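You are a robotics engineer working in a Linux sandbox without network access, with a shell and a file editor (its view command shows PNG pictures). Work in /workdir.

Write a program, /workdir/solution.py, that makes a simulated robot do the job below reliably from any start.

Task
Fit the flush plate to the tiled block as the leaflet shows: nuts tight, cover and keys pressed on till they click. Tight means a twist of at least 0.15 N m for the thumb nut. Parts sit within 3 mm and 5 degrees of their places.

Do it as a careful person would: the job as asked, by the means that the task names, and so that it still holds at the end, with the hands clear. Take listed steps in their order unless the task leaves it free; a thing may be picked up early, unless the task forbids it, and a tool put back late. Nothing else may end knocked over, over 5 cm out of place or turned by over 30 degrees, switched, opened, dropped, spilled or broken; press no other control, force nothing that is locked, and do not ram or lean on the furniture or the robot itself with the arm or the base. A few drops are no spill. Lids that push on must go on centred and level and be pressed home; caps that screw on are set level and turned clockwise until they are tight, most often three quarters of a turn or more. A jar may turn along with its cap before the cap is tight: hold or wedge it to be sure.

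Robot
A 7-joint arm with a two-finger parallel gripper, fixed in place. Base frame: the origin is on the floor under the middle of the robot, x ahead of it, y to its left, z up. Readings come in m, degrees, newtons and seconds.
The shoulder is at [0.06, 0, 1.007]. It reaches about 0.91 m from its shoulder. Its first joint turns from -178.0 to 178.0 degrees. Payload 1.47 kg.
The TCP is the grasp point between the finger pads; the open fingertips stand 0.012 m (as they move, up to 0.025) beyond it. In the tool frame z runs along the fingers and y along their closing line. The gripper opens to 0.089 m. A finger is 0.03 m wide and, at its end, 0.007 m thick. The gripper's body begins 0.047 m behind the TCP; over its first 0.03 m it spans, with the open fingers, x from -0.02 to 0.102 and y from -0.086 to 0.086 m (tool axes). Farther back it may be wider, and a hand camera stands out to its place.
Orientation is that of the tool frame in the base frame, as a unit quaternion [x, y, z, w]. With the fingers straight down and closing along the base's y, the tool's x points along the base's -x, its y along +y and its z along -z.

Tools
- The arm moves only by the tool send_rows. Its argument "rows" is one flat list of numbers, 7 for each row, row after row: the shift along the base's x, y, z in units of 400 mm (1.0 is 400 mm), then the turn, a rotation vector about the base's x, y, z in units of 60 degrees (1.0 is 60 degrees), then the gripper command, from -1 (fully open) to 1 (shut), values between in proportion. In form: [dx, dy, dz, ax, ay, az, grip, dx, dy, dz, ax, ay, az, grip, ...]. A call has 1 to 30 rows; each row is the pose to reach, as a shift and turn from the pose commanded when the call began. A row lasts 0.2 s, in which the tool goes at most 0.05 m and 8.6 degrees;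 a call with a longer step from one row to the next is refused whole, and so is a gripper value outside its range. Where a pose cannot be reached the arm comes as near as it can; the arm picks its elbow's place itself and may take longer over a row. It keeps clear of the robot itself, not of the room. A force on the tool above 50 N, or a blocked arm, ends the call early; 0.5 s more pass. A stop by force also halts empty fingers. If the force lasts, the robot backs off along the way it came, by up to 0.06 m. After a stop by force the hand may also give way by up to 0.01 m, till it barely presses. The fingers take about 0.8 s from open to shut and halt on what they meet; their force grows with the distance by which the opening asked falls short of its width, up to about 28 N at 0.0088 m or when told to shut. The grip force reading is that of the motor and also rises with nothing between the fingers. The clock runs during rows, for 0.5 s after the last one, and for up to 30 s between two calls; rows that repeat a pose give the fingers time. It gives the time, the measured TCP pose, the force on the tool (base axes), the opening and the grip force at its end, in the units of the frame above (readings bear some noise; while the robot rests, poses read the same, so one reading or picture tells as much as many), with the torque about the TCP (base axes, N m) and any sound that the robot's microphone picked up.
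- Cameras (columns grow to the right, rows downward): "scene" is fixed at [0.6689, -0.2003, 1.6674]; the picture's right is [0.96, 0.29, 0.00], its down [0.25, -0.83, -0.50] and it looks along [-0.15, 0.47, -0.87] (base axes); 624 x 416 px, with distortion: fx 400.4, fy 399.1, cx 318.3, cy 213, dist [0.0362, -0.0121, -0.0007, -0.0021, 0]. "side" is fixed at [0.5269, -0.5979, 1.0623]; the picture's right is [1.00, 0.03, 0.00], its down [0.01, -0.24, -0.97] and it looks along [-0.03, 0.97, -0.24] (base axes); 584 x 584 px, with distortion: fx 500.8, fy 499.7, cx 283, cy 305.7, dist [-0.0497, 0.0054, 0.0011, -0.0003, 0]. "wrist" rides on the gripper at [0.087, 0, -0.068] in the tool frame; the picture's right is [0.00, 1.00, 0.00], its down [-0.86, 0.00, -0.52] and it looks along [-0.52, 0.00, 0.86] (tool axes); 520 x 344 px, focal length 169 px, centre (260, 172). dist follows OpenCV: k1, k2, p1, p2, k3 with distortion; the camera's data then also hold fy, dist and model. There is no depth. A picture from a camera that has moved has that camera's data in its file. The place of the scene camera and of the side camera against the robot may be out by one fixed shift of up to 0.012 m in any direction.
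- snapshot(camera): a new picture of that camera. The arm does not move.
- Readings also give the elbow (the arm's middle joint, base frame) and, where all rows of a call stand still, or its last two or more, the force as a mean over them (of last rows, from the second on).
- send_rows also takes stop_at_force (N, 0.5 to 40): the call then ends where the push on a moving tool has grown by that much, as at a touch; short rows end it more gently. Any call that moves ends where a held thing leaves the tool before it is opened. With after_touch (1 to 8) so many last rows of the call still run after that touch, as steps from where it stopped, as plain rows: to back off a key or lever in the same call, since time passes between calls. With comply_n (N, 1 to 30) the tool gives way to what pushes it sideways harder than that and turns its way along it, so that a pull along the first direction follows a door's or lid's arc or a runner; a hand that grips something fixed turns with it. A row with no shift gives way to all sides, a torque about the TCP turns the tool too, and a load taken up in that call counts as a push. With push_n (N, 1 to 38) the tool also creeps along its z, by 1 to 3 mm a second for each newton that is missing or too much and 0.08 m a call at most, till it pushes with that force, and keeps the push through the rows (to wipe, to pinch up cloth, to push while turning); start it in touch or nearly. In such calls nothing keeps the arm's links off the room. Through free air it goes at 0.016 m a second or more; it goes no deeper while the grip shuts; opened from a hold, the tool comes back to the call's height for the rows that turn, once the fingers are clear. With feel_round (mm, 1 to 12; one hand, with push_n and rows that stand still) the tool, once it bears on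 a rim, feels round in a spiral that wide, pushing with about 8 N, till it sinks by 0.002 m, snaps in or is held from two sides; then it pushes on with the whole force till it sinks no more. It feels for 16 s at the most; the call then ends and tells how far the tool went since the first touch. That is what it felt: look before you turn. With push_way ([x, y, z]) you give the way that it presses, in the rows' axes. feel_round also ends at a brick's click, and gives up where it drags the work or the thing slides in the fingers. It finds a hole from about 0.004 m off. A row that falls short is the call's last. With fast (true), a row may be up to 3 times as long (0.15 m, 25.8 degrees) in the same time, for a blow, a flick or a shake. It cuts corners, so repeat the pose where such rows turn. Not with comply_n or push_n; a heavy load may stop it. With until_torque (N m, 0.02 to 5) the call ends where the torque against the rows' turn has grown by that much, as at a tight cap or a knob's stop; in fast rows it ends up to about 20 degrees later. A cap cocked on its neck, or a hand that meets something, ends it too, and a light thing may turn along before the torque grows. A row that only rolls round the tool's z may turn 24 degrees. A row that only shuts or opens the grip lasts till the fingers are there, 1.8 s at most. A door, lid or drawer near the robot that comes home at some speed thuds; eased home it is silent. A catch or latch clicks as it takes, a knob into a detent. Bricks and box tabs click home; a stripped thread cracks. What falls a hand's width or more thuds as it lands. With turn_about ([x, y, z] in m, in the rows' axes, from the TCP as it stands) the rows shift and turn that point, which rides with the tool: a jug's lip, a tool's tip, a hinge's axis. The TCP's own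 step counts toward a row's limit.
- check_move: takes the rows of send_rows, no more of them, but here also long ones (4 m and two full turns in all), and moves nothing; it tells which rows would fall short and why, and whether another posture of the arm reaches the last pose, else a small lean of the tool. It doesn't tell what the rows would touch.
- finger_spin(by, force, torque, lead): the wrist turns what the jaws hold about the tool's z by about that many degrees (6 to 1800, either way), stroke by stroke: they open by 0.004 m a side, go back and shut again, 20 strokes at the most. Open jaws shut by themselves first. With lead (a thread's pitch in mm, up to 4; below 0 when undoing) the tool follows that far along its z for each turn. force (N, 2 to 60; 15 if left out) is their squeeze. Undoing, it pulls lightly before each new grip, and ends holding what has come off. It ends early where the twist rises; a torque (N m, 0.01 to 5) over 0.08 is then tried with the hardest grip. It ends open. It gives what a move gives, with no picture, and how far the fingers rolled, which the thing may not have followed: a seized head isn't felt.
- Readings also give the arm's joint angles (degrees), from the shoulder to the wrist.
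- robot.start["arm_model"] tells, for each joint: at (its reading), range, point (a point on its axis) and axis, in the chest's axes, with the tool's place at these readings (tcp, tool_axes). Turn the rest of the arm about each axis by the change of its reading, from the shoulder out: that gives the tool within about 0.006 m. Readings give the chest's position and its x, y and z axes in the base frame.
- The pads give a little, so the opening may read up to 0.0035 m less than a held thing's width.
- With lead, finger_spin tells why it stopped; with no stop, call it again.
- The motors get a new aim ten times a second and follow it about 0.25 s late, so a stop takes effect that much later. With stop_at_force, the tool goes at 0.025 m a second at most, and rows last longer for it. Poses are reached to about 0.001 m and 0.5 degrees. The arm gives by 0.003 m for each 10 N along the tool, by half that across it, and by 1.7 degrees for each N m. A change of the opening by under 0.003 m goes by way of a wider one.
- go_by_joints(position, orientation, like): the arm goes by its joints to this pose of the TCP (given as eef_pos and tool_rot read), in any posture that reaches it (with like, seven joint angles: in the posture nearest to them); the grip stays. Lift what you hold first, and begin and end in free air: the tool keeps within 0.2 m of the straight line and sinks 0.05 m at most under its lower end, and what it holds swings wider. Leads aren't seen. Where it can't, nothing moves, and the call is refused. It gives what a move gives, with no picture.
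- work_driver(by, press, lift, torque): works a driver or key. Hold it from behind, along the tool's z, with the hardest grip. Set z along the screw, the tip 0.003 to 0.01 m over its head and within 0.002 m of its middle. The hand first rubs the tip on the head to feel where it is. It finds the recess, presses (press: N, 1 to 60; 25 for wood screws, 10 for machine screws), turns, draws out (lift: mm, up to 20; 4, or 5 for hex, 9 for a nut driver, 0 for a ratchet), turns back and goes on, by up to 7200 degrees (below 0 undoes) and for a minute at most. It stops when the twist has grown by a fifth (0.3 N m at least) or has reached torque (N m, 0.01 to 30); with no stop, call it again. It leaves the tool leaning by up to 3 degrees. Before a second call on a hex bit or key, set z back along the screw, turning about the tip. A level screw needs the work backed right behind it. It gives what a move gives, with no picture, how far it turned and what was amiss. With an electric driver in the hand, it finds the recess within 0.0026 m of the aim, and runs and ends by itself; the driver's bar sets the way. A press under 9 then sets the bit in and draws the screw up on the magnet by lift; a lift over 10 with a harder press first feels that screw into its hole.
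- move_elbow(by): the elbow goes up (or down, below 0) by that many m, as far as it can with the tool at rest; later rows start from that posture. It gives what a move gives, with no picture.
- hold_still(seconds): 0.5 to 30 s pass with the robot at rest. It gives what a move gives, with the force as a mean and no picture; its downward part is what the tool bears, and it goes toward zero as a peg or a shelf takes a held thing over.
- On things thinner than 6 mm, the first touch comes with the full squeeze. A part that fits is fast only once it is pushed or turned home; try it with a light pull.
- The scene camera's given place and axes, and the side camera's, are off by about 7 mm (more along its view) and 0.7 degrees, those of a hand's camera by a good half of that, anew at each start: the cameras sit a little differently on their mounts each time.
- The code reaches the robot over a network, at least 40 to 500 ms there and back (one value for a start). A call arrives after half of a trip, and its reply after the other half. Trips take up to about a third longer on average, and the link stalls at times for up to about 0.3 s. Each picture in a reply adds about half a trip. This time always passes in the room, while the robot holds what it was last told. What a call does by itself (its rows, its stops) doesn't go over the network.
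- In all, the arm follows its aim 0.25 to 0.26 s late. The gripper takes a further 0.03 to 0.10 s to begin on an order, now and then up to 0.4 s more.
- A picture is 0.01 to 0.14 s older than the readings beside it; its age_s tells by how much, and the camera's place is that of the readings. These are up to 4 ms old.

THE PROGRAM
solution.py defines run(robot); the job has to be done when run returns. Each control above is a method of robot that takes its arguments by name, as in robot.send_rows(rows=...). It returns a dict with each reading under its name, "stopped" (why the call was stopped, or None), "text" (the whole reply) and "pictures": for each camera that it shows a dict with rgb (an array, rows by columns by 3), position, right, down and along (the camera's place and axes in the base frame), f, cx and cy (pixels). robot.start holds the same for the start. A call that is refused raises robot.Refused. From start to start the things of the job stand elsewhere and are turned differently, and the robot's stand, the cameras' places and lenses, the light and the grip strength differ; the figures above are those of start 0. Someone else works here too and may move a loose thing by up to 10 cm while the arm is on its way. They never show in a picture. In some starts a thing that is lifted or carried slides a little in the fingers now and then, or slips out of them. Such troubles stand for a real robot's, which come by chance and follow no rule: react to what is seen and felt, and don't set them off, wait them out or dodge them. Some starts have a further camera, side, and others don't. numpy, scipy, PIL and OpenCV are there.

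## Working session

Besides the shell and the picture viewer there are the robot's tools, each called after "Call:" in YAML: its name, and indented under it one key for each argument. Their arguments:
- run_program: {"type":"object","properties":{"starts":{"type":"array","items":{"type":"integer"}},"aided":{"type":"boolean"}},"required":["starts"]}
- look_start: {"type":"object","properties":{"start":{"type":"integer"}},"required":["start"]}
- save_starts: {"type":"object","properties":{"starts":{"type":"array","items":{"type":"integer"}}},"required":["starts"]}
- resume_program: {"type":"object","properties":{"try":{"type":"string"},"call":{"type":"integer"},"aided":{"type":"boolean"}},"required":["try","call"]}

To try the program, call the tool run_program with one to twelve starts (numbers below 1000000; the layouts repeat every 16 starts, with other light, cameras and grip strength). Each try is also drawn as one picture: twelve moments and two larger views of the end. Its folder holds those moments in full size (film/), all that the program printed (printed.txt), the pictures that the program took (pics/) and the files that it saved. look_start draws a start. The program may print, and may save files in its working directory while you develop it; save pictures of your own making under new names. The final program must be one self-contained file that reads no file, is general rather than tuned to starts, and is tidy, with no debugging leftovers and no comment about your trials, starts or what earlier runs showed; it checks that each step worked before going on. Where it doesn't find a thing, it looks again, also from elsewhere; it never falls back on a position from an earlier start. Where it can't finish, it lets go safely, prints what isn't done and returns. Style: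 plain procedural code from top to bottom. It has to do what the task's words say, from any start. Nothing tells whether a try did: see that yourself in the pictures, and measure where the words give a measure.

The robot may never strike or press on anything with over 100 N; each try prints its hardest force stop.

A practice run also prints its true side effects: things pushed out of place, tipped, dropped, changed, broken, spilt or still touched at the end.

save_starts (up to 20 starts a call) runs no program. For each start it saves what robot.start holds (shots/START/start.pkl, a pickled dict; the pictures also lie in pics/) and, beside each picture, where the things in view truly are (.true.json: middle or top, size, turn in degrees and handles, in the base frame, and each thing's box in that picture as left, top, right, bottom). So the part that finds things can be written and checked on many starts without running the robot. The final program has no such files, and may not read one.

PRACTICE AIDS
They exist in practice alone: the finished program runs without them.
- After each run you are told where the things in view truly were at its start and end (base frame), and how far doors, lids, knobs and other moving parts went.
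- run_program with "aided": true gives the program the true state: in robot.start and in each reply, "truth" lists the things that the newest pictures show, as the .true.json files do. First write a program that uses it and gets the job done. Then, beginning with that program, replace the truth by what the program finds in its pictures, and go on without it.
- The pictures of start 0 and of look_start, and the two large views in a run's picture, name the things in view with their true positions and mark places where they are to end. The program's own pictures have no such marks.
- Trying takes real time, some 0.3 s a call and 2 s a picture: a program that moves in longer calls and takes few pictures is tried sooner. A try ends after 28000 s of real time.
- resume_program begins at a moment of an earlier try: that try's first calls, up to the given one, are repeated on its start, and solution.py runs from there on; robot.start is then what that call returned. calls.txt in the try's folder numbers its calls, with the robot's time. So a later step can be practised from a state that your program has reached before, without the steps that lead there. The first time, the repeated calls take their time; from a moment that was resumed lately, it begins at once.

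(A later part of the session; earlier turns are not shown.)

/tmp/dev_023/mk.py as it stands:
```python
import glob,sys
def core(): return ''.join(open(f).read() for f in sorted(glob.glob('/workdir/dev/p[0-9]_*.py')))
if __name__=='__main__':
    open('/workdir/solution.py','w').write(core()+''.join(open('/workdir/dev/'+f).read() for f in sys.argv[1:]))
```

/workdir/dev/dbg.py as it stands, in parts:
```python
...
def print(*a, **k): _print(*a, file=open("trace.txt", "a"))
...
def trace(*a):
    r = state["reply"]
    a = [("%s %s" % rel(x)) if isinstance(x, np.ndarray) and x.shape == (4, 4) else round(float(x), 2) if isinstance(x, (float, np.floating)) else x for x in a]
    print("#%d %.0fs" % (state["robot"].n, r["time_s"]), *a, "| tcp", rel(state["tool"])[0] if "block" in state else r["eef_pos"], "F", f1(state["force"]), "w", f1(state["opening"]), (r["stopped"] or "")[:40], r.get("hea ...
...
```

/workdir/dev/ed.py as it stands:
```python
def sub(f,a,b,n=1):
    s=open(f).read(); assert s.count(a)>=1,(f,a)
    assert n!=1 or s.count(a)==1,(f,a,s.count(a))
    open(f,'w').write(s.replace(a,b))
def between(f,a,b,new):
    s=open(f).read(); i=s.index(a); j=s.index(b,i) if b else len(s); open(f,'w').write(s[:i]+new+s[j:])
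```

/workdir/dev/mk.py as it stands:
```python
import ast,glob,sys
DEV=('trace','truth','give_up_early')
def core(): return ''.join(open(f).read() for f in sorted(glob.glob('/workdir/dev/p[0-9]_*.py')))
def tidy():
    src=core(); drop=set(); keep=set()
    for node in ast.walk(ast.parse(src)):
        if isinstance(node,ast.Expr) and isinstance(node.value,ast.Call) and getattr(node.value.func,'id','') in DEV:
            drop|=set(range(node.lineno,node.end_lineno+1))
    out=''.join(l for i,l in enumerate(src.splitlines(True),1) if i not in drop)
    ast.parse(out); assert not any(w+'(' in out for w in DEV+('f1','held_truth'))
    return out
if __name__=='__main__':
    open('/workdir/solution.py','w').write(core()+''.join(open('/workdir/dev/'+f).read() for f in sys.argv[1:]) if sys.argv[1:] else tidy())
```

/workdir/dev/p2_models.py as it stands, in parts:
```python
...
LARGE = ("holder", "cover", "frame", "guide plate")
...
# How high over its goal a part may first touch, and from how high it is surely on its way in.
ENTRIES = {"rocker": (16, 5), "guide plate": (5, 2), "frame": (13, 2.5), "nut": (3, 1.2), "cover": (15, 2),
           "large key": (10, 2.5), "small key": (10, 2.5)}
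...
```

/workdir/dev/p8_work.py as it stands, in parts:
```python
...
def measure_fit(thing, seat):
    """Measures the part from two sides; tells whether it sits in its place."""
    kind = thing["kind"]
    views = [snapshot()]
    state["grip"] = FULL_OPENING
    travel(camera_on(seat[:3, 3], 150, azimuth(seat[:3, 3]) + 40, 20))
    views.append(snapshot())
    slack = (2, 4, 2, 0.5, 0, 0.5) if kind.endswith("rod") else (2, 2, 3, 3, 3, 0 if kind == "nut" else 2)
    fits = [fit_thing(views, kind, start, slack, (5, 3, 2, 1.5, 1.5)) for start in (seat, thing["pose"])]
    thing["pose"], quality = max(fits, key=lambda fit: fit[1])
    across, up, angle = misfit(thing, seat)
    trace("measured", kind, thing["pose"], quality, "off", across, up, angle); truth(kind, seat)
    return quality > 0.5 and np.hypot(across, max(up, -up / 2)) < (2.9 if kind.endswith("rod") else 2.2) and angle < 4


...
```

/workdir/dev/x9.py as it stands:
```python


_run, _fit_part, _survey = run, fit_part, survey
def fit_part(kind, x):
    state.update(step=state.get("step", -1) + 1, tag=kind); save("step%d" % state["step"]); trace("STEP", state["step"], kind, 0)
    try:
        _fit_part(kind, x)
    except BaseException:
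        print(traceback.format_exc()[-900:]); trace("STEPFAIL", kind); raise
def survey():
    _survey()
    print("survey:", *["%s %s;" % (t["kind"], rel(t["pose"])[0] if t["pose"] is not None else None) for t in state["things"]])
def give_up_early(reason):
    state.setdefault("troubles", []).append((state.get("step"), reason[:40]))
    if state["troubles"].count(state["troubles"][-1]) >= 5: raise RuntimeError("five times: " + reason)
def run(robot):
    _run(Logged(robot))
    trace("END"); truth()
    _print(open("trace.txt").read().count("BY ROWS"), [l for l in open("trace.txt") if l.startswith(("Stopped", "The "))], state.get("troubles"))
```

```bash
cd /workdir/dev; cat > margins.py <<'E'
import re,glob,sys,collections,numpy as np
D=collections.defaultdict(list)
for run in sys.argv[1:]:
  for f in glob.glob('/workdir/runs/%s_start*/trace.txt'%run):
    tag=f.split('/')[-2]
    for l in open(f):
        m=re.search(r'measured (.*?) \[.*?\] \[.*?\] (\S+) off (\S+) (\S+) (\S+)',l)
        if m:
            k=m[1]; q,a,u,g=map(float,m.groups()[1:]); D['q '+k].append((q,tag)); D['off '+k].append((-np.hypot(a,max(u,-u/2)),tag)); D['ang '+k].append((-g,tag))
        m=re.search(r'block q (\S+)',l)
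        if m: D['block'].append((float(m[1]),tag))
        m=re.search(r'hold q (\S+)',l)
        if m: D['hold'].append((float(m[1]),tag))
for k in sorted(D):
    v=sorted(D[k]); print('%-16s n=%d med %.2f worst'%(k,len(v),abs(v[len(v)//2][0])),*['%.2f(%s)'%(abs(a),t[-3:]) for a,t in v[:5]])
E
python3 margins.py 033 035 037
```

```text
ang blue rod     n=27 med 0.09 worst 0.18(132) 0.16(121) 0.16(127) 0.13(122) 0.13(134)
ang cover        n=29 med 0.19 worst 0.88(132) 0.65(131) 0.46(134) 0.28(107) 0.28(123)
ang frame        n=30 med 0.16 worst 0.56(126) 0.54(129) 0.50(123) 0.46(123) 0.41(134)
ang guide plate  n=31 med 0.29 worst 2.20(138) 2.13(130) 0.58(121) 0.48(104) 0.47(108)
ang large key    n=27 med 0.69 worst 2.29(125) 2.05(123) 1.94(107) 1.87(138) 1.75(128)
ang nut          n=42 med 0.96 worst 2.34(123) 2.33(105) 1.91(127) 1.81(122) 1.69(123)
ang red rod      n=28 med 0.10 worst 0.18(107) 0.17(108) 0.16(113) 0.16(122) 0.16(127)
ang rocker       n=57 med 0.38 worst 1.19(121) 1.17(129) 1.13(108) 1.02(135) 0.98(127)
ang small key    n=26 med 1.27 worst 3.35(128) 2.54(124) 2.53(130) 2.51(104) 2.45(126)
block            n=18 med 0.95 worst 0.88(137) 0.94(109) 0.94(112) 0.95(105) 0.95(106)
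hold             n=675 med 0.95 worst 0.00(111) 0.37(113) 0.42(109) 0.47(109) 0.47(110)
off blue rod     n=27 med 1.18 worst 2.42(112) 2.06(123) 1.88(113) 1.87(129) 1.85(127)
off cover        n=29 med 0.73 worst 1.54(131) 1.38(104) 1.32(126) 1.22(112) 1.21(138)
off frame        n=30 med 0.78 worst 2.92(123) 1.23(112) 1.17(131) 1.13(138) 1.08(104)
off guide plate  n=31 med 0.60 worst 2.31(138) 2.14(130) 0.89(134) 0.87(104) 0.83(121)
off large key    n=27 med 0.37 worst 0.71(108) 0.65(126) 0.65(125) 0.62(135) 0.58(123)
off nut          n=42 med 0.30 worst 3.35(123) 3.24(123) 2.82(123) 1.58(123) 1.52(137)
off red rod      n=28 med 0.99 worst 2.69(122) 2.29(129) 1.74(105) 1.70(133) 1.67(126)
off rocker       n=57 med 0.58 worst 2.15(137) 1.05(137) 0.98(122) 0.95(107) 0.95(126)
off small key    n=26 med 0.43 worst 0.72(112) 0.68(131) 0.67(108) 0.56(129) 0.55(123)
q blue rod       n=27 med 0.96 worst 0.86(142) 0.94(110) 0.94(122) 0.95(111) 0.95(112)
q cover          n=29 med 0.94 worst 0.83(131) 0.84(132) 0.89(134) 0.90(130) 0.90(139)
q frame          n=30 med 0.97 worst 0.85(112) 0.90(135) 0.92(121) 0.92(123) 0.93(110)
q guide plate    n=31 med 1.00 worst 0.97(109) 0.99(104) 0.99(123) 0.99(128) 1.00(105)
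q large key      n=27 med 0.92 worst 0.84(139) 0.85(128) 0.85(137) 0.87(107) 0.87(122)
q nut            n=42 med 0.80 worst 0.73(124) 0.73(139) 0.74(107) 0.74(137) 0.75(106)
q red rod        n=28 med 0.92 worst 0.76(107) 0.81(108) 0.84(122) 0.85(133) 0.86(126)
q rocker         n=57 med 1.00 worst 0.97(106) 0.97(123) 0.97(135) 0.98(107) 0.98(108)
q small key      n=26 med 0.92 worst 0.85(124) 0.85(137) 0.86(125) 0.87(104) 0.87(107)
```

```bash
cd /workdir/runs; show(){ grep -B3 -A1 "measured $2" $1/trace.txt | grep -v hold | cut -c1-165; echo; }; show 035_start130 "guide plate"; tail -12 035_start130/trace.txt | grep -E "guide|frame"; show 037_start138 "guide plate"; show 035_start122 "red rod" | tail -4; show 035_start129 "red rod" | tail -4;  show 037_start137 "rocker" | grep -A1 measured; for s in 120 121 122 123 124 125 126 127 128 129 130 131; do sed -n '/END/,$p' 035_start$s/trace.txt | grep "push rod" | sed 's/.*rod //; s/yaw.*tilt//; s/z .*//' | tr '\n' ' '; done
```

```text
#85 130s SLID 0.54 | tcp [-0.3, -0.6, 36.0] F [0.9, -0.5, -1.0] w 10.1  
#88 134s lowered [0.5, 0.1, 1.7] [-0.0, -0.5, -0.2] | tcp [0.1, -0.2, 28.2] F [-1.6, 0.2, 0.9] w 10.7 stopped in row 3: the force on the tool  
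#94 139s measured guide plate [0.3, 0.1, 1.9] [0.3, -2.1, 0.0] 1.0 off 0.34 2.11 2.13 | tcp [20.6, -20.7, 53.7] F [0.2, 0.1, -0.7] w 88.9  
   truth guide plate [0.3, 0.5, 4.9] yaw 0.1 tilt 2 z [-5.0, 16.0]

   truth guide plate [0.5, 0.5, 2.9] yaw 0.1 tilt 0 z [-5.0, 11.0]
   truth mounting frame [0.5, -0.9, 6.9] yaw 0.1 tilt 0 z [0.0, 15.0]
#121 223s lowered [-0.7, 0.5, 1.7] [-0.2, 0.3, -0.0] | tcp [-0.6, 0.2, 27.8] F [-0.9, 0.9, 0.0] w 9.8 stopped in row 2: the force on the tool  
#127 228s measured guide plate [-1.2, 0.1, 1.8] [-0.2, 2.2, 0.2] 1.0 off 1.23 1.96 2.2 | tcp [15.5, -24.8, 53.7] F [0.4, 0.4, 0.1] w 89.1  
   truth guide plate [-1.8, 0.1, 6.0] yaw 0.1 tilt 2 z [-5.0, 16.0]
--
#142 241s SLID 0.46 | tcp [-0.1, 0.7, 39.4] F [-0.8, -1.1, -0.3] w 9.9  
#144 244s lowered [-0.2, 0.3, -0.8] [0.1, -0.1, -0.2] | tcp [-0.3, 1.0, 26.1] F [-0.2, -0.1, 0.7] w 9.9 stopped in row 3: the force on the tool  
#150 249s measured guide plate [0.3, 0.4, -0.6] [-0.2, 0.1, 0.2] 1.0 off 0.48 -0.42 0.25 | tcp [16.5, -24.6, 54.1] F [-0.2, 0.1, -0.1] w 88.5  
   truth guide plate [0.3, 0.8, 3.0] yaw 0.1 tilt 0 z [-5.0, 11.0]

#185 574s lowered [-26.8, -1.4, 21.0] [90.8, 0.1, -90.1] 0 0 | tcp [-49.8, -1.7, 26.2] F [0.2, -0.2, -0.5] w 13.7  
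#192 583s measured red rod [-27.3, 0.1, 9.2] [-172.3, 0.0, -89.8] 0.84 off 1.54 2.2 0.16 | tcp [-9.8, -22.9, 59.8] F [-0.7, 1.3, -0.4] w 88.7  
   truth push rod [-27.2, 0.2, -6.6] yaw 45.0 tilt 0 z [-28.0, 14.0]

#174 579s lowered [-26.0, 0.4, 20.9] [84.3, 0.1, -89.9] 0 0 | tcp [-48.8, 2.6, 26.7] F [0.4, 0.1, 0.1] w 13.8  
#181 588s measured red rod [-26.4, 1.0, 9.2] [160.1, 0.0, -89.9] 0.97 off 0.65 2.2 0.1 | tcp [-12.7, -24.7, 61.4] F [-0.3, 0.1, -0.4] w 88.3  
   truth push rod [-26.6, 0.9, -6.9] yaw 96.8 tilt 0 z [-28.0, 14.0]

#63 122s measured rocker [-27.0, 10.5, -10.3] [0.2, -0.0, 0.5] 1.0 off 1.04 -0.26 0.54 | tcp [-8.1, -13.3, 45.4] F [0.2, 0.1, 0.3] w 88.4  
   truth rocker [-26.3, 11.0, -18.2] yaw 0.2 tilt 0 z [-26.0, -10.0]
--
#125 229s felt [23.8, 10.0, -9.3] [-0.5, -0.5, 0.3] 0]] stopped in row 2: it sank and bears again, or is held from two sides; the commanded pose is now the measured 
#131 234s measured rocker [23.9, 9.9, -10.4] [-0.8, -0.2, 0.3] 1.0 off 2.14 -0.39 0.77 | tcp [42.4, -13.9, 44.8] F [0.1, -0.5, -0.1] w 88.9  
   truth rocker [23.9, 10.5, -18.2] yaw 179.2 tilt 180 z [-26.0, -10.0]
[-24.7, 0.1, -6.9]  0  [26.3, 0.1, -6.9]  0  [-25.3, -0.3, -6.9]  0  [25.6, -0.2, -6.9]  0  [-27.2, 0.2, -6.6]  0  [25.9, -0.5, -6.6]  0  [-26.8, 0.7, -6.5]  0  [25.5, -0.4, -6.5]  0  [-25.8, -0.9, -6.9]  0  [25.1, -0.9, -6.9]  0  [-25.9, -0.8, -7.4]  0  [26.4, -0.8, -7.4]  0  [-25.9, 0.7, -7.7]  0  [25.1, -0.3, -7.7]  0  [-27.1, 0.4, -6.8]  0  [26.6, 0.4, -6.8]  0  [-25.9, -0.0, -6.9]  0  [26.4, -0.0, -6.9]  0  [-26.6, 0.9, -6.9]  0  [25.4, -0.2, -6.9]  0  [-25.0, 0.4, -7.1]  0  [26.0, 0.5, -7.1]  0  [-27.5, 1.2, -7.1]  0  [25.5, 0.6, -7.1]  0  
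```

```bash
cd /workdir/dev; cat > t50.py <<'E'
import re,glob,sys,collections,numpy as np
G={'rocker':-10,'guide plate':-0.2,'frame':4,'nut':21,'cover':23.8,'large key':30,'small key':30}
D=collections.defaultdict(list); U=collections.defaultdict(list)
for run in sys.argv[1:]:
  for f in glob.glob('/workdir/runs/%s_start*/trace.txt'%run):
    for l in open(f):
        m=re.search(r'STEP \d+ (.*?) [01] \|',l)
        if m: k=m[1]
        m=re.search(r'(lowered|felt) \[\S+ \S+ (\S+)\]',l)
        if m and k in G: D[k].append(float(m[2])-G[k])
        m=re.search(r'measured (.*?) \[.*?\] \[.*?\] (\S+) off (\S+) (\S+) (\S+)',l)
        if m: U[m[1]].append((float(m[3]),float(m[4])))
for k,v in D.items():
    v=np.sort(v); print(k,'n',len(v),'low %.1f med %.1f'%(v[0],np.median(v[v<3])),'above 0.5:',*['%.1f'%x for x in v[(v>0.5)&(v<7)]])
for k,v in U.items():
    v=np.array(v); print(k,'across',np.sort(v[:,0])[-4:],'up',np.sort(v[:,1])[[0,-3,-2,-1]])
E
python3 t50.py 033 035 037
```

```text
rocker n 66 low -1.2 med -0.2 above 0.5: 0.6 0.6 0.7 0.8 1.3 1.3 3.4 4.3 4.3 4.5 4.6 4.6
guide plate n 43 low -1.0 med -0.5 above 0.5: 1.9 1.9 2.0 2.1 3.5 3.6 3.7 3.8 3.8 4.0 4.0 4.0 4.2 4.5
frame n 66 low -0.8 med -0.2 above 0.5: 1.2 1.9 3.9 4.4 4.4 4.6 5.0 5.4 5.5 5.6 5.8 5.9 6.0 6.1 6.2 6.2 6.6 6.7 6.8 6.9
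nut n 48 low -1.4 med 0.2 above 0.5: 0.7 0.7 0.7 0.7 0.7 1.4 1.8 2.0 2.2 2.6 2.7 3.1 3.3
cover n 32 low -0.3 med 0.6 above 0.5: 0.6 0.6 0.6 0.7 0.8 0.8 0.9 1.0 1.0 1.1 1.1 1.2 1.2 1.4 1.4 4.6 6.2
large key n 56 low -0.4 med 0.7 above 0.5: 0.6 0.6 0.7 0.7 0.7 0.7 0.9 0.9 1.0 1.1 1.1 1.2 1.6 1.6 1.7 1.8
small key n 57 low -0.5 med 0.7 above 0.5: 0.6 0.6 0.7 0.7 0.8 0.8 0.9 0.9 1.0 1.0 1.5 1.6 1.6 1.6 1.8
rocker across [0.92 0.94 1.04 2.14] up [-1.41  0.22  0.34  0.93]
guide plate across [0.78 0.84 0.85 1.23] up [-1.01 -0.14  1.96  2.11]
frame across [1.12 1.17 1.23 2.92] up [-0.66  0.03  0.03  0.09]
nut across [1.58 2.79 3.23 3.34] up [-0.76  0.34  0.34  0.47]
red rod across [1.22 1.41 1.54 1.69] up [-2.03  1.62  2.2   2.2 ]
blue rod across [1.1  1.14 1.14 1.52] up [-0.68  1.76  2.06  2.13]
cover across [1.22 1.24 1.32 1.38] up [-0.39  0.17  0.65  0.91]
large key across [0.43 0.47 0.51 0.54] up [-1.25  0.12  0.17  0.25]
small key across [0.41 0.43 0.45 0.7 ] up [-1.32  0.16  0.2   0.27]
```

```bash
cd /workdir/dev; python3 - <<'E'
from ed import *
sub('p2_models.py','"guide plate": (5, 2),','"guide plate": (5, 1.2),')
sub('p8_work.py','''    return quality > 0.5 and np.hypot(across, max(up, -up / 2)) < (2.9 if kind.endswith("rod") else 2.2) and angle < 4
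''','''    level = angle < (1.5 if kind in LARGE else 4.5)
    return quality > 0.5 and across < 2.2 and -3.5 < up < (3.5 if kind.endswith("rod") else 1.6) and level
''')
E
python3 mk.py; wc /workdir/solution.py; python3 -m pyflakes /workdir/solution.py 2>&1 | head; awk 'length>130' /workdir/solution.py | wc -l; awk '{ if (length>m) m=length } END {print m}' /workdir/solution.py; python3 - <<'E'
import ast,re
src=open('/workdir/solution.py').read(); t=ast.parse(src)
names=[n.name for n in t.body if isinstance(n,(ast.FunctionDef,ast.ClassDef))]+[x.id for n in t.body if isinstance(n,ast.Assign) for x in n.targets if isinstance(x,ast.Name)]
print('used once:',[n for n in names if len(re.findall(r'\b'+n+r'\b',src))<2]); print(len(names))
for f in t.body:
    if isinstance(f,ast.FunctionDef):
        st={n.id for n in ast.walk(f) if isinstance(n,ast.Name) and isinstance(n.ctx,ast.Store)}|{a.arg for a in f.args.args}
        ld={n.id for n in ast.walk(f) if isinstance(n,ast.Name) and isinstance(n.ctx,ast.Load)}
        u=st-ld-{'_'}
        if u: print(f.name,'unused',u)
        sh=st&set(names)
        if sh: print(f.name,'shadows',sh)
print(re.findall(r'state\["(\w+)"\]',src).__len__(), sorted(set(re.findall(r'state\["(\w+)"\]',src))))
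E
grep -n "#" /workdir/solution.py | cut -c1-150
```

```text
 1764 11439 84109 /workdir/solution.py
python3.13: No module named pyflakes
10
141
used once: ['run']
176
149 ['aim', 'arm', 'block', 'calibrated', 'chest', 'force', 'grey', 'grip', 'held', 'mount', 'offsets', 'opening', 'reply', 'robot', 'sounds', 'table', 'taken_at', 'things', 'tool', 'width']
24:# ---------------------------------------------------------------- geometry
88:# ---------------------------------------------------------------- shapes of the things
89:# An outline is a list of samples: point, direction, and +1 or -1 where the side to the left of
90:# the direction (seen from above) is the brighter or the darker one, 0 where either may be.
143:# How high a thing's origin is over what it lies on, and after which turn it looks the same.
148:# The room that a thing takes up, as boxes: from and to in x, in y and in z.
168:# Weights of red, green and blue that bring out a coloured thing.
170:HOLES = {"holder": 20, "guide plate": 26}  # how far from their middles the holes for the rods are
173:# The other ways in which a small part can come to lie after a fall, each as a pitch and a roll.
177:# The leaflet's steps, each with the part's place from left to right on the block.
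180:# What each part is lined up with, and its y and z when fitted.
184:# How high over its goal a part may first touch, and from how high it is surely on its way in.
187:# Places in the block's frame to look down on: a first round, and a second if something is missing.
228:# ---------------------------------------------------------------- pictures
491:# ---------------------------------------------------------------- moving the arm
494:WRIST = (76.0, 247.0)  # how far the wrist is beside the tool's axis and behind the TCP
697:# ---------------------------------------------------------------- finding the block and the parts
1068:# ---------------------------------------------------------------- planning a grip
1070:TIGHT = 25.0  # the cost of a grip at which the hand may brush what lies beside the part
1388:# ---------------------------------------------------------------- taking and carrying
1549:# ---------------------------------------------------------------- fitting the parts
1730:# ---------------------------------------------------------------- the job
```

```bash
cd /workdir/dev; python3 mk.py dbg.py x9.py
```

```text
(no output)
```

Call:
run_program:
  starts: [143,144,145,146,147,148,149,150,151,152,156,157]
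  aided: true

```text
start 143: the program ran to its end; ended at 850 s after 359 calls; force stops 0; side effects: none; picture: runs/038_start143/film.png
truly, at the start (base frame, m): rocker middle [0.288, 0.229, 0.748], turned 157.0 degrees; push rod middle [0.561, 0.102, 0.753], turned -83.0 degrees; rocker middle [0.187, 0.377, 0.754], turned -177.0 degrees; push rod middle [0.45, 0.013, 0.747], turned -103.0 degrees; guide plate middle [0.108, 0.479, 0.754], turned -41.0 degrees; mounting frame middle [0.246, 0.549, 0.753], turned -41.0 degrees; thumb nut middle [0.513, 0.11, 0.751], turned 71.0 degrees; thumb nut middle [0.554, -0.069, 0.745], turned 15.0 degrees; cover plate middle [0.702, 0.133, 0.758], turned -46.0 degrees; large flush key middle [0.821, -0.035, 0.748], turned -65.0 degrees; small flush key middle [0.735, -0.145, 0.748], turned -48.0 degrees; tiled block middle [0.456, 0.308, 0.769], turned -45.0 degrees; key board middle [0.659, 0.091, 0.758], turned -46.0 degrees
truly, at the end (base frame, m): rocker middle [0.446, 0.333, 0.768], turned -45.0 degrees; push rod middle [0.438, 0.325, 0.779], turned 15.0 degrees; rocker middle [0.482, 0.296, 0.768], turned -45.0 degrees; push rod middle [0.474, 0.288, 0.779], turned -170.0 degrees; guide plate middle [0.456, 0.307, 0.789], turned -45.0 degrees; mounting frame middle [0.456, 0.308, 0.793], turned 135.0 degrees; thumb nut middle [0.398, 0.365, 0.795], turned 121.0 degrees; thumb nut middle [0.514, 0.249, 0.795], turned 7.0 degrees; cover plate middle [0.456, 0.307, 0.798], turned -46.0 degrees; large flush key middle [0.436, 0.328, 0.808], turned -46.0 degrees; small flush key middle [0.476, 0.287, 0.808], turned -46.0 degrees; tiled block middle [0.456, 0.307, 0.769], turned -45.0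 degrees; key board middle [0.659, 0.091, 0.758], turned -46.0 degrees; flush plate leaflet middle [0.705, 0.482, 0.873], turned -44.0 degrees; rocker board middle [0.205, 0.502, 0.744], turned -41.0 degrees
0 ['The flush plate is fitted.\n'] None

start 144: the program ran to its end; ended at 789 s after 322 calls; force stops 0; side effects: none; picture: runs/038_start144/film.png
truly, at the start (base frame, m): rocker middle [0.312, 0.517, 0.754], turned -143.0 degrees; push rod middle [0.778, 0.007, 0.747], turned -49.0 degrees; rocker middle [0.314, 0.367, 0.748], turned -150.0 degrees; push rod middle [0.7, -0.053, 0.747], turned -172.0 degrees; guide plate middle [0.177, 0.606, 0.754], turned -48.0 degrees; mounting frame middle [0.322, 0.659, 0.753], turned -48.0 degrees; thumb nut middle [0.839, 0.133, 0.745], turned -125.0 degrees; thumb nut middle [0.478, 0.161, 0.745], turned -78.0 degrees; cover plate middle [0.728, 0.233, 0.758], turned -45.0 degrees; large flush key middle [0.413, 0.263, 0.748], turned -126.0 degrees; small flush key middle [0.664, 0.067, 0.754], turned 81.0 degrees; key board middle [0.686, 0.191, 0.758], turned -45.0 degrees
truly, at the end (base frame, m): rocker middle [0.517, 0.403, 0.768], turned -45.0 degrees; push rod middle [0.472, 0.432, 0.779], turned 42.0 degrees; rocker middle [0.48, 0.44, 0.768], turned -45.0 degrees; push rod middle [0.51, 0.395, 0.779], turned -133.0 degrees; guide plate middle [0.491, 0.413, 0.789], turned -45.0 degrees; mounting frame middle [0.491, 0.414, 0.793], turned 135.0 degrees; thumb nut middle [0.549, 0.356, 0.795], turned -72.0 degrees; thumb nut middle [0.433, 0.472, 0.795], turned -84.0 degrees; cover plate middle [0.491, 0.414, 0.798], turned -46.0 degrees; large flush key middle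 [0.471, 0.434, 0.808], turned -46.0 degrees; small flush key middle [0.511, 0.394, 0.808], turned -46.0 degrees; tiled block middle [0.491, 0.414, 0.769], turned -45.0 degrees; key board middle [0.686, 0.191, 0.758], turned -45.0 degrees; flush plate leaflet middle [0.676, 0.655, 0.873], turned -48.0 degrees; rocker board middle [0.276, 0.618, 0.744], turned -48.0 degrees
0 ['The flush plate is fitted.\n'] [(3, 'the arm did not get where it was sent (s')]

start 145: the program ran to its end; ended at 1120 s after 520 calls; force stops 0; side effects: none; picture: runs/038_start145/film.png
truly, at the start (base frame, m): rocker middle [0.319, 0.096, 0.748], turned -179.0 degrees; push rod middle [0.381, -0.4, 0.753], turned -8.0 degrees; rocker middle [0.349, -0.029, 0.748], turned -7.0 degrees; push rod middle [0.297, -0.569, 0.747], turned -79.0 degrees; guide plate middle [0.393, 0.24, 0.754], turned -88.0 degrees; mounting frame middle [0.538, 0.187, 0.753], turned -88.0 degrees; thumb nut middle [0.297, -0.365, 0.745], turned 27.0 degrees; thumb nut middle [0.377, -0.359, 0.751], turned 20.0 degrees; cover plate middle [0.53, -0.4, 0.758], turned -90.0 degrees; large flush key middle [0.334, -0.196, 0.748], turned -35.0 degrees; small flush key middle [0.545, -0.594, 0.748], turned -113.0 degrees; tiled block middle [0.49, -0.105, 0.769], turned -90.0 degrees; rocker board middle [0.476, 0.185, 0.744], turned -88.0 degrees
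truly, at the end (base frame, m): rocker middle [0.501, -0.125, 0.768], turned -90.0 degrees; push rod middle [0.491, -0.073, 0.779], turned 83.0 degrees; rocker middle [0.502, -0.073, 0.768], turned -90.0 degrees; push rod middle [0.491, -0.125, 0.779], turned 165.0 degrees; guide plate middle [0.49, -0.099, 0.789], turned -90.0 degrees; mounting frame middle [0.491, -0.099, 0.793], turned 90.0 degrees; thumb nut middle [0.49, -0.18, 0.795], turned -28.0 degrees; thumb nut middle [0.491, -0.016, 0.795], turned 25.0 degrees; cover plate middle [0.491, -0.098, 0.798], turned -90.0 degrees; large flush key middle [0.491, -0.069, 0.808], turned -90.0 degrees; small flush key middle [0.49, -0.126, 0.808], turned 90.0 degrees; tiled block middle [0.491, -0.098, 0.769], turned -90.0 degrees; key board middle [0.47, -0.4, 0.758], turned -90.0 degrees; flush plate leaflet middle [0.79, -0.159, 0.873], turned -95.0 degrees; rocker board middle [0.476, 0.185, 0.744], turned -88.0 degrees
0 ['The flush plate is fitted.\n'] [(6, 'the red rod is not where it was'), (9, 'the arm did not get where it was sent (s'), (9, 'the arm did not get where it was sent (s'), (9, 'the hand has met something'), (9, 'the hand has met something'), (9, 'the large key was not found'), (9, 'the arm did not get where it was sent (s')]

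start 146: the program ran to its end; ended at 825 s after 336 calls; force stops 0; side effects: none; picture: runs/038_start146/film.png
truly, at the start (base frame, m): rocker middle [0.145, 0.494, 0.748], turned 10.0 degrees; push rod middle [0.593, 0.12, 0.753], turned 169.0 degrees; rocker middle [0.272, 0.431, 0.748], turned 86.0 degrees; push rod middle [0.494, 0.122, 0.747], turned 115.0 degrees; guide plate middle [0.117, 0.645, 0.754], turned -45.0 degrees; mounting frame middle [0.259, 0.704, 0.753], turned -45.0 degrees; thumb nut middle [0.398, 0.234, 0.745], turned 176.0 degrees; thumb nut middle [0.57, 0.084, 0.745], turned -67.0 degrees; cover plate middle [0.693, 0.269, 0.758], turned -45.0 degrees; large flush key middle [0.528, 0.228, 0.754], turned -45.0 degrees; small flush key middle [0.582, 0.175, 0.754], turned -45.0 degrees; key board middle [0.651, 0.226, 0.758], turned -45.0 degrees; tiled block middle [0.456, 0.449, 0.769], turned -45.0 degrees
truly, at the end (base frame, m): rocker middle [0.482, 0.438, 0.768], turned -45.0 degrees; push rod middle [0.438, 0.467, 0.779], turned 95.0 degrees; rocker middle [0.446, 0.475, 0.768], turned -45.0 degrees; push rod middle [0.476, 0.43, 0.779], turned -144.0 degrees; guide plate middle [0.457, 0.449, 0.789], turned -45.0 degrees; mounting frame middle [0.456, 0.448, 0.793], turned -45.0 degrees; thumb nut middle [0.398, 0.507, 0.795], turned 165.0 degrees; thumb nut middle [0.514, 0.391, 0.795], turned -75.0 degrees; cover plate middle [0.456, 0.449, 0.798], turned -45.0 degrees; large flush key middle [0.436, 0.47, 0.808], turned -45.0 degrees; small flush key middle [0.476, 0.429, 0.808], turned 135.0 degrees; tiled block middle [0.456, 0.449, 0.769], turned -45.0 degrees; key board middle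 [0.651, 0.226, 0.758], turned -45.0 degrees; flush plate leaflet middle [0.659, 0.676, 0.873], turned -55.0 degrees; rocker board middle [0.215, 0.66, 0.744], turned -45.0 degrees
0 ['The flush plate is fitted.\n'] [(6, 'the red rod is not where it was')]

start 147: the program ran to its end; ended at 811 s after 337 calls; force stops 0; side effects: none; picture: runs/038_start147/film.png
truly, at the start (base frame, m): rocker middle [0.264, 0.457, 0.754], turned 128.0 degrees; push rod middle [0.71, 0.008, 0.747], turned -40.0 degrees; rocker middle [0.306, 0.333, 0.748], turned -91.0 degrees; push rod middle [0.777, 0.004, 0.747], turned 149.0 degrees; guide plate middle [0.161, 0.602, 0.754], turned -47.0 degrees; mounting frame middle [0.305, 0.658, 0.753], turned -47.0 degrees; thumb nut middle [0.442, 0.188, 0.745], turned -89.0 degrees; thumb nut middle [0.565, 0.074, 0.745], turned -118.0 degrees; cover plate middle [0.728, 0.233, 0.758], turned -45.0 degrees; large flush key middle [0.564, 0.193, 0.754], turned -45.0 degrees; small flush key middle [0.624, 0.109, 0.754], turned 87.0 degrees; key board middle [0.686, 0.191, 0.758], turned -45.0 degrees
truly, at the end (base frame, m): rocker middle [0.518, 0.403, 0.768], turned -45.0 degrees; push rod middle [0.474, 0.433, 0.779], turned 39.0 degrees; rocker middle [0.481, 0.44, 0.768], turned -46.0 degrees; push rod middle [0.51, 0.395, 0.779], turned -147.0 degrees; guide plate middle [0.492, 0.414, 0.789], turned -45.0 degrees; mounting frame middle [0.492, 0.413, 0.793], turned 135.0 degrees; thumb nut middle [0.433, 0.472, 0.795], turned -98.0 degrees; thumb nut middle [0.549, 0.356, 0.795], turned -126.0 degrees; cover plate middle [0.491, 0.414, 0.798], turned -45.0 degrees; large flush key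 middle [0.471, 0.434, 0.808], turned -45.0 degrees; small flush key middle [0.511, 0.394, 0.808], turned -45.0 degrees; tiled block middle [0.491, 0.414, 0.769], turned -45.0 degrees; key board middle [0.686, 0.191, 0.758], turned -45.0 degrees; flush plate leaflet middle [0.753, 0.582, 0.873], turned -41.0 degrees; rocker board middle [0.259, 0.615, 0.744], turned -47.0 degrees
0 ['The flush plate is fitted.\n'] None

start 148: the program ran to its end; ended at 763 s after 330 calls; force stops 0; side effects: none; picture: runs/038_start148/film.png
truly, at the start (base frame, m): rocker middle [0.266, 0.402, 0.754], turned -46.0 degrees; push rod middle [0.785, -0.089, 0.747], turned 14.0 degrees; rocker middle [0.43, 0.176, 0.748], turned -11.0 degrees; push rod middle [0.696, -0.012, 0.753], turned 38.0 degrees; guide plate middle [0.191, 0.479, 0.754], turned -46.0 degrees; mounting frame middle [0.335, 0.536, 0.753], turned -46.0 degrees; thumb nut middle [0.533, 0.017, 0.745], turned -136.0 degrees; thumb nut middle [0.823, -0.024, 0.745], turned 43.0 degrees; cover plate middle [0.764, 0.127, 0.758], turned -45.0 degrees; large flush key middle [0.503, 0.11, 0.748], turned -56.0 degrees; small flush key middle [0.653, 0.033, 0.754], turned -45.0 degrees; rocker board middle [0.29, 0.493, 0.744], turned -46.0 degrees
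truly, at the end (base frame, m): rocker middle [0.553, 0.297, 0.768], turned -45.0 degrees; push rod middle [0.508, 0.325, 0.779], turned 70.0 degrees; rocker middle [0.516, 0.334, 0.768], turned -45.0 degrees; push rod middle [0.544, 0.288, 0.779], turned -147.0 degrees; guide plate middle [0.527, 0.307, 0.789], turned -45.0 degrees; mounting frame middle [0.527, 0.308, 0.793], turned 135.0 degrees; thumb nut middle [0.469, 0.366, 0.795], turned -145.0 degrees; thumb nut middle [0.585, 0.25, 0.795], turned 95.0 degrees; cover plate middle [0.527, 0.308, 0.798], turned -45.0 degrees; large flush key middle [0.506, 0.328, 0.808], turned -45.0 degrees; small flush key middle [0.547, 0.288, 0.808], turned -45.0 degrees; tiled block middle [0.527, 0.308, 0.769], turned -45.0 degrees; key board middle [0.721, 0.085, 0.758], turned -45.0 degrees; flush plate leaflet middle [0.807, 0.453, 0.873], turned -44.0 degrees; rocker board middle [0.29, 0.493, 0.744], turned -46.0 degrees
truly, parts that move: teal mailer front wall turns from 90 (shut) to 0 (open) degrees: 0 at the start, 0 to 0 on the way, 0 at the end; teal mailer right front ear turns from 90 (shut) to 0 (open) degrees: -0 at the start, -0 to -0 on the way, -0 at the end; teal mailer left front ear turns from 90 (shut) to 0 (open) degrees: -0 at the start, -0 to -0 on the way, -0 at the end; teal mailer left inner wall turns from 90 (shut) to 0 (open) degrees: 0 at the start, 0 to 0 on the way, 0 at the end; teal mailer left outer wall turns from 90 (shut) to 0 (open) degrees: 0 at the start, 0 to 0 on the way, 0 at the end; teal mailer right outer wall turns from 90 (shut) to 0 (open) degrees: 0 at the start, 0 to 0 on the way, 0 at the end
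0 ['The flush plate is fitted.\n'] None

start 149: the program ran to its end; ended at 825 s after 349 calls; force stops 0; side effects: none; picture: runs/038_start149/film.png
truly, at the start (base frame, m): rocker middle [0.281, 0.279, 0.748], turned 126.0 degrees; push rod middle [0.739, -0.025, 0.747], turned -106.0 degrees; rocker middle [0.045, 0.454, 0.748], turned 48.0 degrees; push rod middle [0.46, 0.124, 0.753], turned 12.0 degrees; guide plate middle [0.11, 0.535, 0.754], turned -47.0 degrees; mounting frame middle [0.254, 0.589, 0.753], turned -47.0 degrees; thumb nut middle [0.676, -0.133, 0.745], turned -178.0 degrees; thumb nut middle [0.571, -0.022, 0.751], turned -157.0 degrees; cover plate middle [0.654, 0.159, 0.758], turned -46.0 degrees; large flush key middle [0.555, 0.075, 0.754], turned 4.0 degrees; small flush key middle [0.33, 0.221, 0.748], turned 147.0 degrees; rocker board middle [0.209, 0.547, 0.744], turned -47.0 degrees; tiled block middle [0.421, 0.343, 0.769], turned -45.0 degrees
truly, at the end (base frame, m): rocker middle [0.41, 0.369, 0.768], turned -45.0 degrees; push rod middle [0.403, 0.36, 0.779], turned 44.0 degrees; rocker middle [0.447, 0.332, 0.768], turned -45.0 degrees; push rod middle [0.44, 0.324, 0.779], turned -144.0 degrees; guide plate middle [0.421, 0.342, 0.789], turned -45.0 degrees; mounting frame middle [0.422, 0.343, 0.793], turned 135.0 degrees; thumb nut middle [0.479, 0.285, 0.795], turned 119.0 degrees; thumb nut middle [0.363, 0.401, 0.795], turned -105.0 degrees; cover plate middle [0.421, 0.343, 0.798], turned -45.0 degrees; large flush key middle [0.4, 0.363, 0.808], turned 135.0 degrees; small flush key middle [0.441, 0.323, 0.808], turned 135.0 degrees; tiled block middle [0.421, 0.343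, 0.769], turned -45.0 degrees; key board middle [0.611, 0.117, 0.758], turned -46.0 degrees; flush plate leaflet middle [0.639, 0.553, 0.873], turned -52.0 degrees; rocker board middle [0.209, 0.547, 0.744], turned -47.0 degrees
0 ['The flush plate is fitted.\n'] None

start 150: the program ran to its end; ended at 1065 s after 392 calls; force stops 0; side effects: none; picture: runs/038_start150/film.png
truly, at the start (base frame, m): rocker middle [0.306, 0.364, 0.748], turned 34.0 degrees; push rod middle [0.566, 0.038, 0.747], turned -136.0 degrees; rocker middle [0.306, 0.501, 0.754], turned -31.0 degrees; push rod middle [0.521, 0.141, 0.75], turned -71.0 degrees; guide plate middle [0.18, 0.609, 0.754], turned -50.0 degrees; mounting frame middle [0.327, 0.657, 0.753], turned -50.0 degrees; thumb nut middle [0.681, -0.063, 0.745], turned -129.0 degrees; thumb nut middle [0.813, 0.029, 0.745], turned -172.0 degrees; cover plate middle [0.728, 0.233, 0.758], turned -45.0 degrees; large flush key middle [0.412, 0.271, 0.748], turned 170.0 degrees; small flush key middle [0.617, 0.139, 0.754], turned -45.0 degrees; tiled block middle [0.491, 0.414, 0.769], turned -45.0 degrees; rocker board middle [0.28, 0.617, 0.744], turned -50.0 degrees
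truly, at the end (base frame, m): rocker middle [0.518, 0.403, 0.768], turned -45.0 degrees; push rod middle [0.474, 0.433, 0.779], turned -30.0 degrees; rocker middle [0.48, 0.44, 0.768], turned -45.0 degrees; push rod middle [0.51, 0.396, 0.779], turned -173.0 degrees; guide plate middle [0.491, 0.414, 0.789], turned -45.0 degrees; mounting frame middle [0.492, 0.414, 0.793], turned 135.0 degrees; thumb nut middle [0.549, 0.356, 0.795], turned -139.0 degrees; thumb nut middle [0.433, 0.472, 0.795], turned -106.0 degrees; cover plate middle [0.491, 0.414, 0.798], turned -45.0 degrees; large flush key middle [0.471, 0.434, 0.808], turned 135.0 degrees; small flush key middle [0.511, 0.394, 0.808], turned -45.0 degrees; tiled block middle [0.491, 0.414, 0.769], turned -45.0 degrees; key board middle [0.686, 0.191, 0.758], turned -45.0 degrees; flush plate leaflet middle [0.703, 0.626, 0.873], turned -45.0 degrees; rocker board middle [0.28, 0.617, 0.744], turned -50.0 degrees
truly, parts that move: teal mailer front wall turns from 90 (shut) to 0 (open) degrees: 0 at the start, 0 to 0 on the way, 0 at the end; teal mailer right front ear turns from 90 (shut) to 0 (open) degrees: -0 at the start, -0 to -0 on the way, -0 at the end; teal mailer left front ear turns from 90 (shut) to 0 (open) degrees: -0 at the start, -0 to -0 on the way, -0 at the end
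0 ['The flush plate is fitted.\n'] [(2, 'the arm did not get where it was sent (s'), (2, 'the arm did not get where it was sent (s'), (3, 'the arm did not get where it was sent (s'), (9, 'the arm was stopped (the held thing left')]

start 151: the program ran to its end; ended at 822 s after 323 calls; force stops 0; side effects: none; picture: runs/038_start151/film.png
truly, at the start (base frame, m): rocker middle [0.235, 0.316, 0.748], turned -123.0 degrees; push rod middle [0.539, 0.003, 0.747], turned 9.0 degrees; rocker middle [0.34, 0.266, 0.748], turned 158.0 degrees; push rod middle [0.627, -0.078, 0.747], turned 45.0 degrees; guide plate middle [0.186, 0.524, 0.754], turned -46.0 degrees; mounting frame middle [0.329, 0.581, 0.753], turned -46.0 degrees; thumb nut middle [0.719, -0.13, 0.745], turned -130.0 degrees; thumb nut middle [0.884, 0.016, 0.745], turned -24.0 degrees; cover plate middle [0.728, 0.163, 0.758], turned -45.0 degrees; large flush key middle [0.592, 0.087, 0.754], turned 137.0 degrees; small flush key middle [0.457, 0.168, 0.748], turned 39.0 degrees; tiled block middle [0.491, 0.343, 0.769], turned -45.0 degrees; key board middle [0.686, 0.12, 0.758], turned -45.0 degrees
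truly, at the end (base frame, m): rocker middle [0.518, 0.332, 0.768], turned -45.0 degrees; push rod middle [0.474, 0.361, 0.779], turned 39.0 degrees; rocker middle [0.48, 0.368, 0.768], turned -45.0 degrees; push rod middle [0.51, 0.324, 0.779], turned -89.0 degrees; guide plate middle [0.492, 0.343, 0.789], turned -45.0 degrees; mounting frame middle [0.492, 0.343, 0.793], turned 135.0 degrees; thumb nut middle [0.549, 0.285, 0.795], turned -133.0 degrees; thumb nut middle [0.433, 0.401, 0.795], turned 25.0 degrees; cover plate middle [0.491, 0.343, 0.798], turned -45.0 degrees; large flush key middle [0.471, 0.363, 0.808], turned 135.0 degrees; small flush key middle [0.511, 0.323, 0.808], turned -45.0 degrees; tiled block middle [0.491, 0.343, 0.769], turned -45.0 degrees; key board middle [0.686, 0.12, 0.758], turned -45.0 degrees; flush plate leaflet middle [0.695, 0.568, 0.873], turned -43.0 degrees; rocker board middle [0.285, 0.539, 0.744], turned -46.0 degrees
0 ['The flush plate is fitted.\n'] None

start 152: the program ran to its end; ended at 838 s after 346 calls; force stops 0; side effects: none; picture: runs/038_start152/film.png
truly, at the start (base frame, m): rocker middle [0.374, 0.231, 0.748], turned 98.0 degrees; push rod middle [0.608, -0.001, 0.747], turned 66.0 degrees; rocker middle [0.401, 0.389, 0.754], turned 170.0 degrees; push rod middle [0.442, -0.249, 0.753], turned 151.0 degrees; guide plate middle [0.411, 0.522, 0.754], turned -89.0 degrees; mounting frame middle [0.554, 0.465, 0.753], turned -89.0 degrees; thumb nut middle [0.582, -0.353, 0.745], turned -10.0 degrees; thumb nut middle [0.451, -0.379, 0.745], turned 65.0 degrees; cover plate middle [0.575, -0.151, 0.758], turned -90.0 degrees; large flush key middle [0.384, 0.155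, 0.748], turned 170.0 degrees; small flush key middle [0.39, 0.038, 0.748], turned -164.0 degrees; rocker board middle [0.492, 0.465, 0.744], turned -89.0 degrees; tiled block middle [0.54, 0.145, 0.769], turned -90.0 degrees
truly, at the end (base frame, m): rocker middle [0.551, 0.171, 0.768], turned -90.0 degrees; push rod middle [0.541, 0.17, 0.779], turned -165.0 degrees; rocker middle [0.551, 0.12, 0.768], turned -90.0 degrees; push rod middle [0.541, 0.119, 0.779], turned -164.0 degrees; guide plate middle [0.54, 0.145, 0.789], turned -90.0 degrees; mounting frame middle [0.54, 0.145, 0.793], turned -90.0 degrees; thumb nut middle [0.54, 0.227, 0.795], turned 1.0 degrees; thumb nut middle [0.54, 0.063, 0.795], turned 71.0 degrees; cover plate middle [0.54, 0.145, 0.798], turned -90.0 degrees; large flush key middle [0.54, 0.174, 0.808], turned -90.0 degrees; small flush key middle [0.54, 0.117, 0.808], turned -90.0 degrees; tiled block middle [0.54, 0.145, 0.769], turned -90.0 degrees; key board middle [0.515, -0.151, 0.758], turned -90.0 degrees; flush plate leaflet middle [0.84, 0.145, 0.873], turned -90.0 degrees; rocker board middle [0.492, 0.465, 0.744], turned -89.0 degrees
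truly, parts that move: teal mailer front wall turns from 90 (shut) to 0 (open) degrees: 0 at the start, 0 to 0 on the way, 0 at the end; teal mailer right front ear turns from 90 (shut) to 0 (open) degrees: -0 at the start, -0 to -0 on the way, -0 at the end; teal mailer left front ear turns from 90 (shut) to 0 (open) degrees: -0 at the start, -0 to -0 on the way, -0 at the end
0 ['The flush plate is fitted.\n'] [(6, 'the red rod is not where it was')]

start 156: the program ran to its end; ended at 953 s after 399 calls; force stops 0; side effects: none; picture: runs/038_start156/film.png
truly, at the start (base frame, m): rocker middle [0.263, 0.318, 0.748], turned 170.0 degrees; push rod middle [0.783, 0.067, 0.747], turned 92.0 degrees; rocker middle [0.076, 0.478, 0.748], turned 33.0 degrees; push rod middle [0.751, 0.023, 0.747], turned 89.0 degrees; guide plate middle [0.156, 0.56, 0.754], turned -44.0 degrees; mounting frame middle [0.297, 0.621, 0.753], turned -44.0 degrees; thumb nut middle [0.719, 0.013, 0.745], turned -77.0 degrees; thumb nut middle [0.414, 0.139, 0.745], turned -120.0 degrees; cover plate middle [0.693, 0.198, 0.758], turned -45.0 degrees; large flush key middle [0.382, 0.225, 0.748], turned 169.0 degrees; small flush key middle [0.532, 0.032, 0.748], turned 36.0 degrees; tiled block middle [0.456, 0.378, 0.769], turned -45.0 degrees
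truly, at the end (base frame, m): rocker middle [0.446, 0.404, 0.768], turned -46.0 degrees; push rod middle [0.438, 0.396, 0.779], turned 1.0 degrees; rocker middle [0.482, 0.368, 0.768], turned -45.0 degrees; push rod middle [0.475, 0.36, 0.779], turned 89.0 degrees; guide plate middle [0.456, 0.378, 0.789], turned -45.0 degrees; mounting frame middle [0.456, 0.377, 0.793], turned 135.0 degrees; thumb nut middle [0.514, 0.32, 0.795], turned 73.0 degrees; thumb nut middle [0.398, 0.436, 0.795], turned -144.0 degrees; cover plate middle [0.456, 0.378, 0.798], turned -45.0 degrees; large flush key middle [0.436, 0.399, 0.808], turned 135.0 degrees; small flush key middle [0.476, 0.358, 0.808], turned -45.0 degrees; tiled block middle [0.456, 0.378, 0.769], turned -45.0 degrees; key board middle [0.65, 0.157, 0.758], turned -45.0 degrees; flush plate leaflet middle [0.598, 0.661, 0.873], turned -50.0 degrees; rocker board middle [0.254, 0.577, 0.744], turned -44.0 degrees
0 ['The flush plate is fitted.\n'] [(5, 'the fingers did not close on the nut'), (5, 'the arm did not get where it was sent (s')]

start 157: the program ran to its end; ended at 915 s after 393 calls; force stops 0; side effects: none; picture: runs/038_start157/film.png
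truly, at the start (base frame, m): rocker middle [0.333, 0.458, 0.754], turned 74.0 degrees; push rod middle [0.694, 0.323, 0.752], turned -128.0 degrees; rocker middle [0.168, 0.464, 0.748], turned 61.0 degrees; push rod middle [0.564, 0.22, 0.747], turned 130.0 degrees; guide plate middle [0.217, 0.565, 0.754], turned -42.0 degrees; mounting frame middle [0.357, 0.632, 0.753], turned -42.0 degrees; thumb nut middle [0.737, -0.063, 0.745], turned 134.0 degrees; thumb nut middle [0.887, 0.069, 0.745], turned -102.0 degrees; cover plate middle [0.764, 0.198, 0.758], turned -45.0 degrees; large flush key middle [0.36, 0.334, 0.748], turned 147.0 degrees; small flush key middle [0.653, 0.104, 0.754], turned -45.0 degrees; rocker board middle [0.315, 0.586, 0.744], turned -42.0 degrees; tiled block middle [0.527, 0.378, 0.769], turned -45.0 degrees
truly, at the end (base frame, m): rocker middle [0.516, 0.404, 0.768], turned -45.0 degrees; push rod middle [0.509, 0.397, 0.779], turned -83.0 degrees; rocker middle [0.553, 0.367, 0.768], turned -45.0 degrees; push rod middle [0.546, 0.36, 0.779], turned 29.0 degrees; guide plate middle [0.527, 0.378, 0.789], turned -45.0 degrees; mounting frame middle [0.528, 0.378, 0.793], turned 135.0 degrees; thumb nut middle [0.585, 0.32, 0.795], turned 179.0 degrees; thumb nut middle [0.469, 0.436, 0.795], turned -49.0 degrees; cover plate middle [0.527, 0.378, 0.798], turned -45.0 degrees; large flush key middle [0.506, 0.399, 0.808], turned 135.0 degrees; small flush key middle [0.547, 0.358, 0.808], turned -45.0 degrees; tiled block middle [0.527, 0.378, 0.769], turned -45.0 degrees; key board middle [0.721, 0.156, 0.758], turned -45.0 degrees; flush plate leaflet middle [0.742, 0.588, 0.873], turned -51.0 degrees; rocker board middle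 [0.315, 0.586, 0.744], turned -42.0 degrees
0 ['The flush plate is fitted.\n'] [(1, 'the rocker is not where it was'), (6, 'the red rod is not where it was'), (6, 'the arm did not get where it was sent (s')]
```

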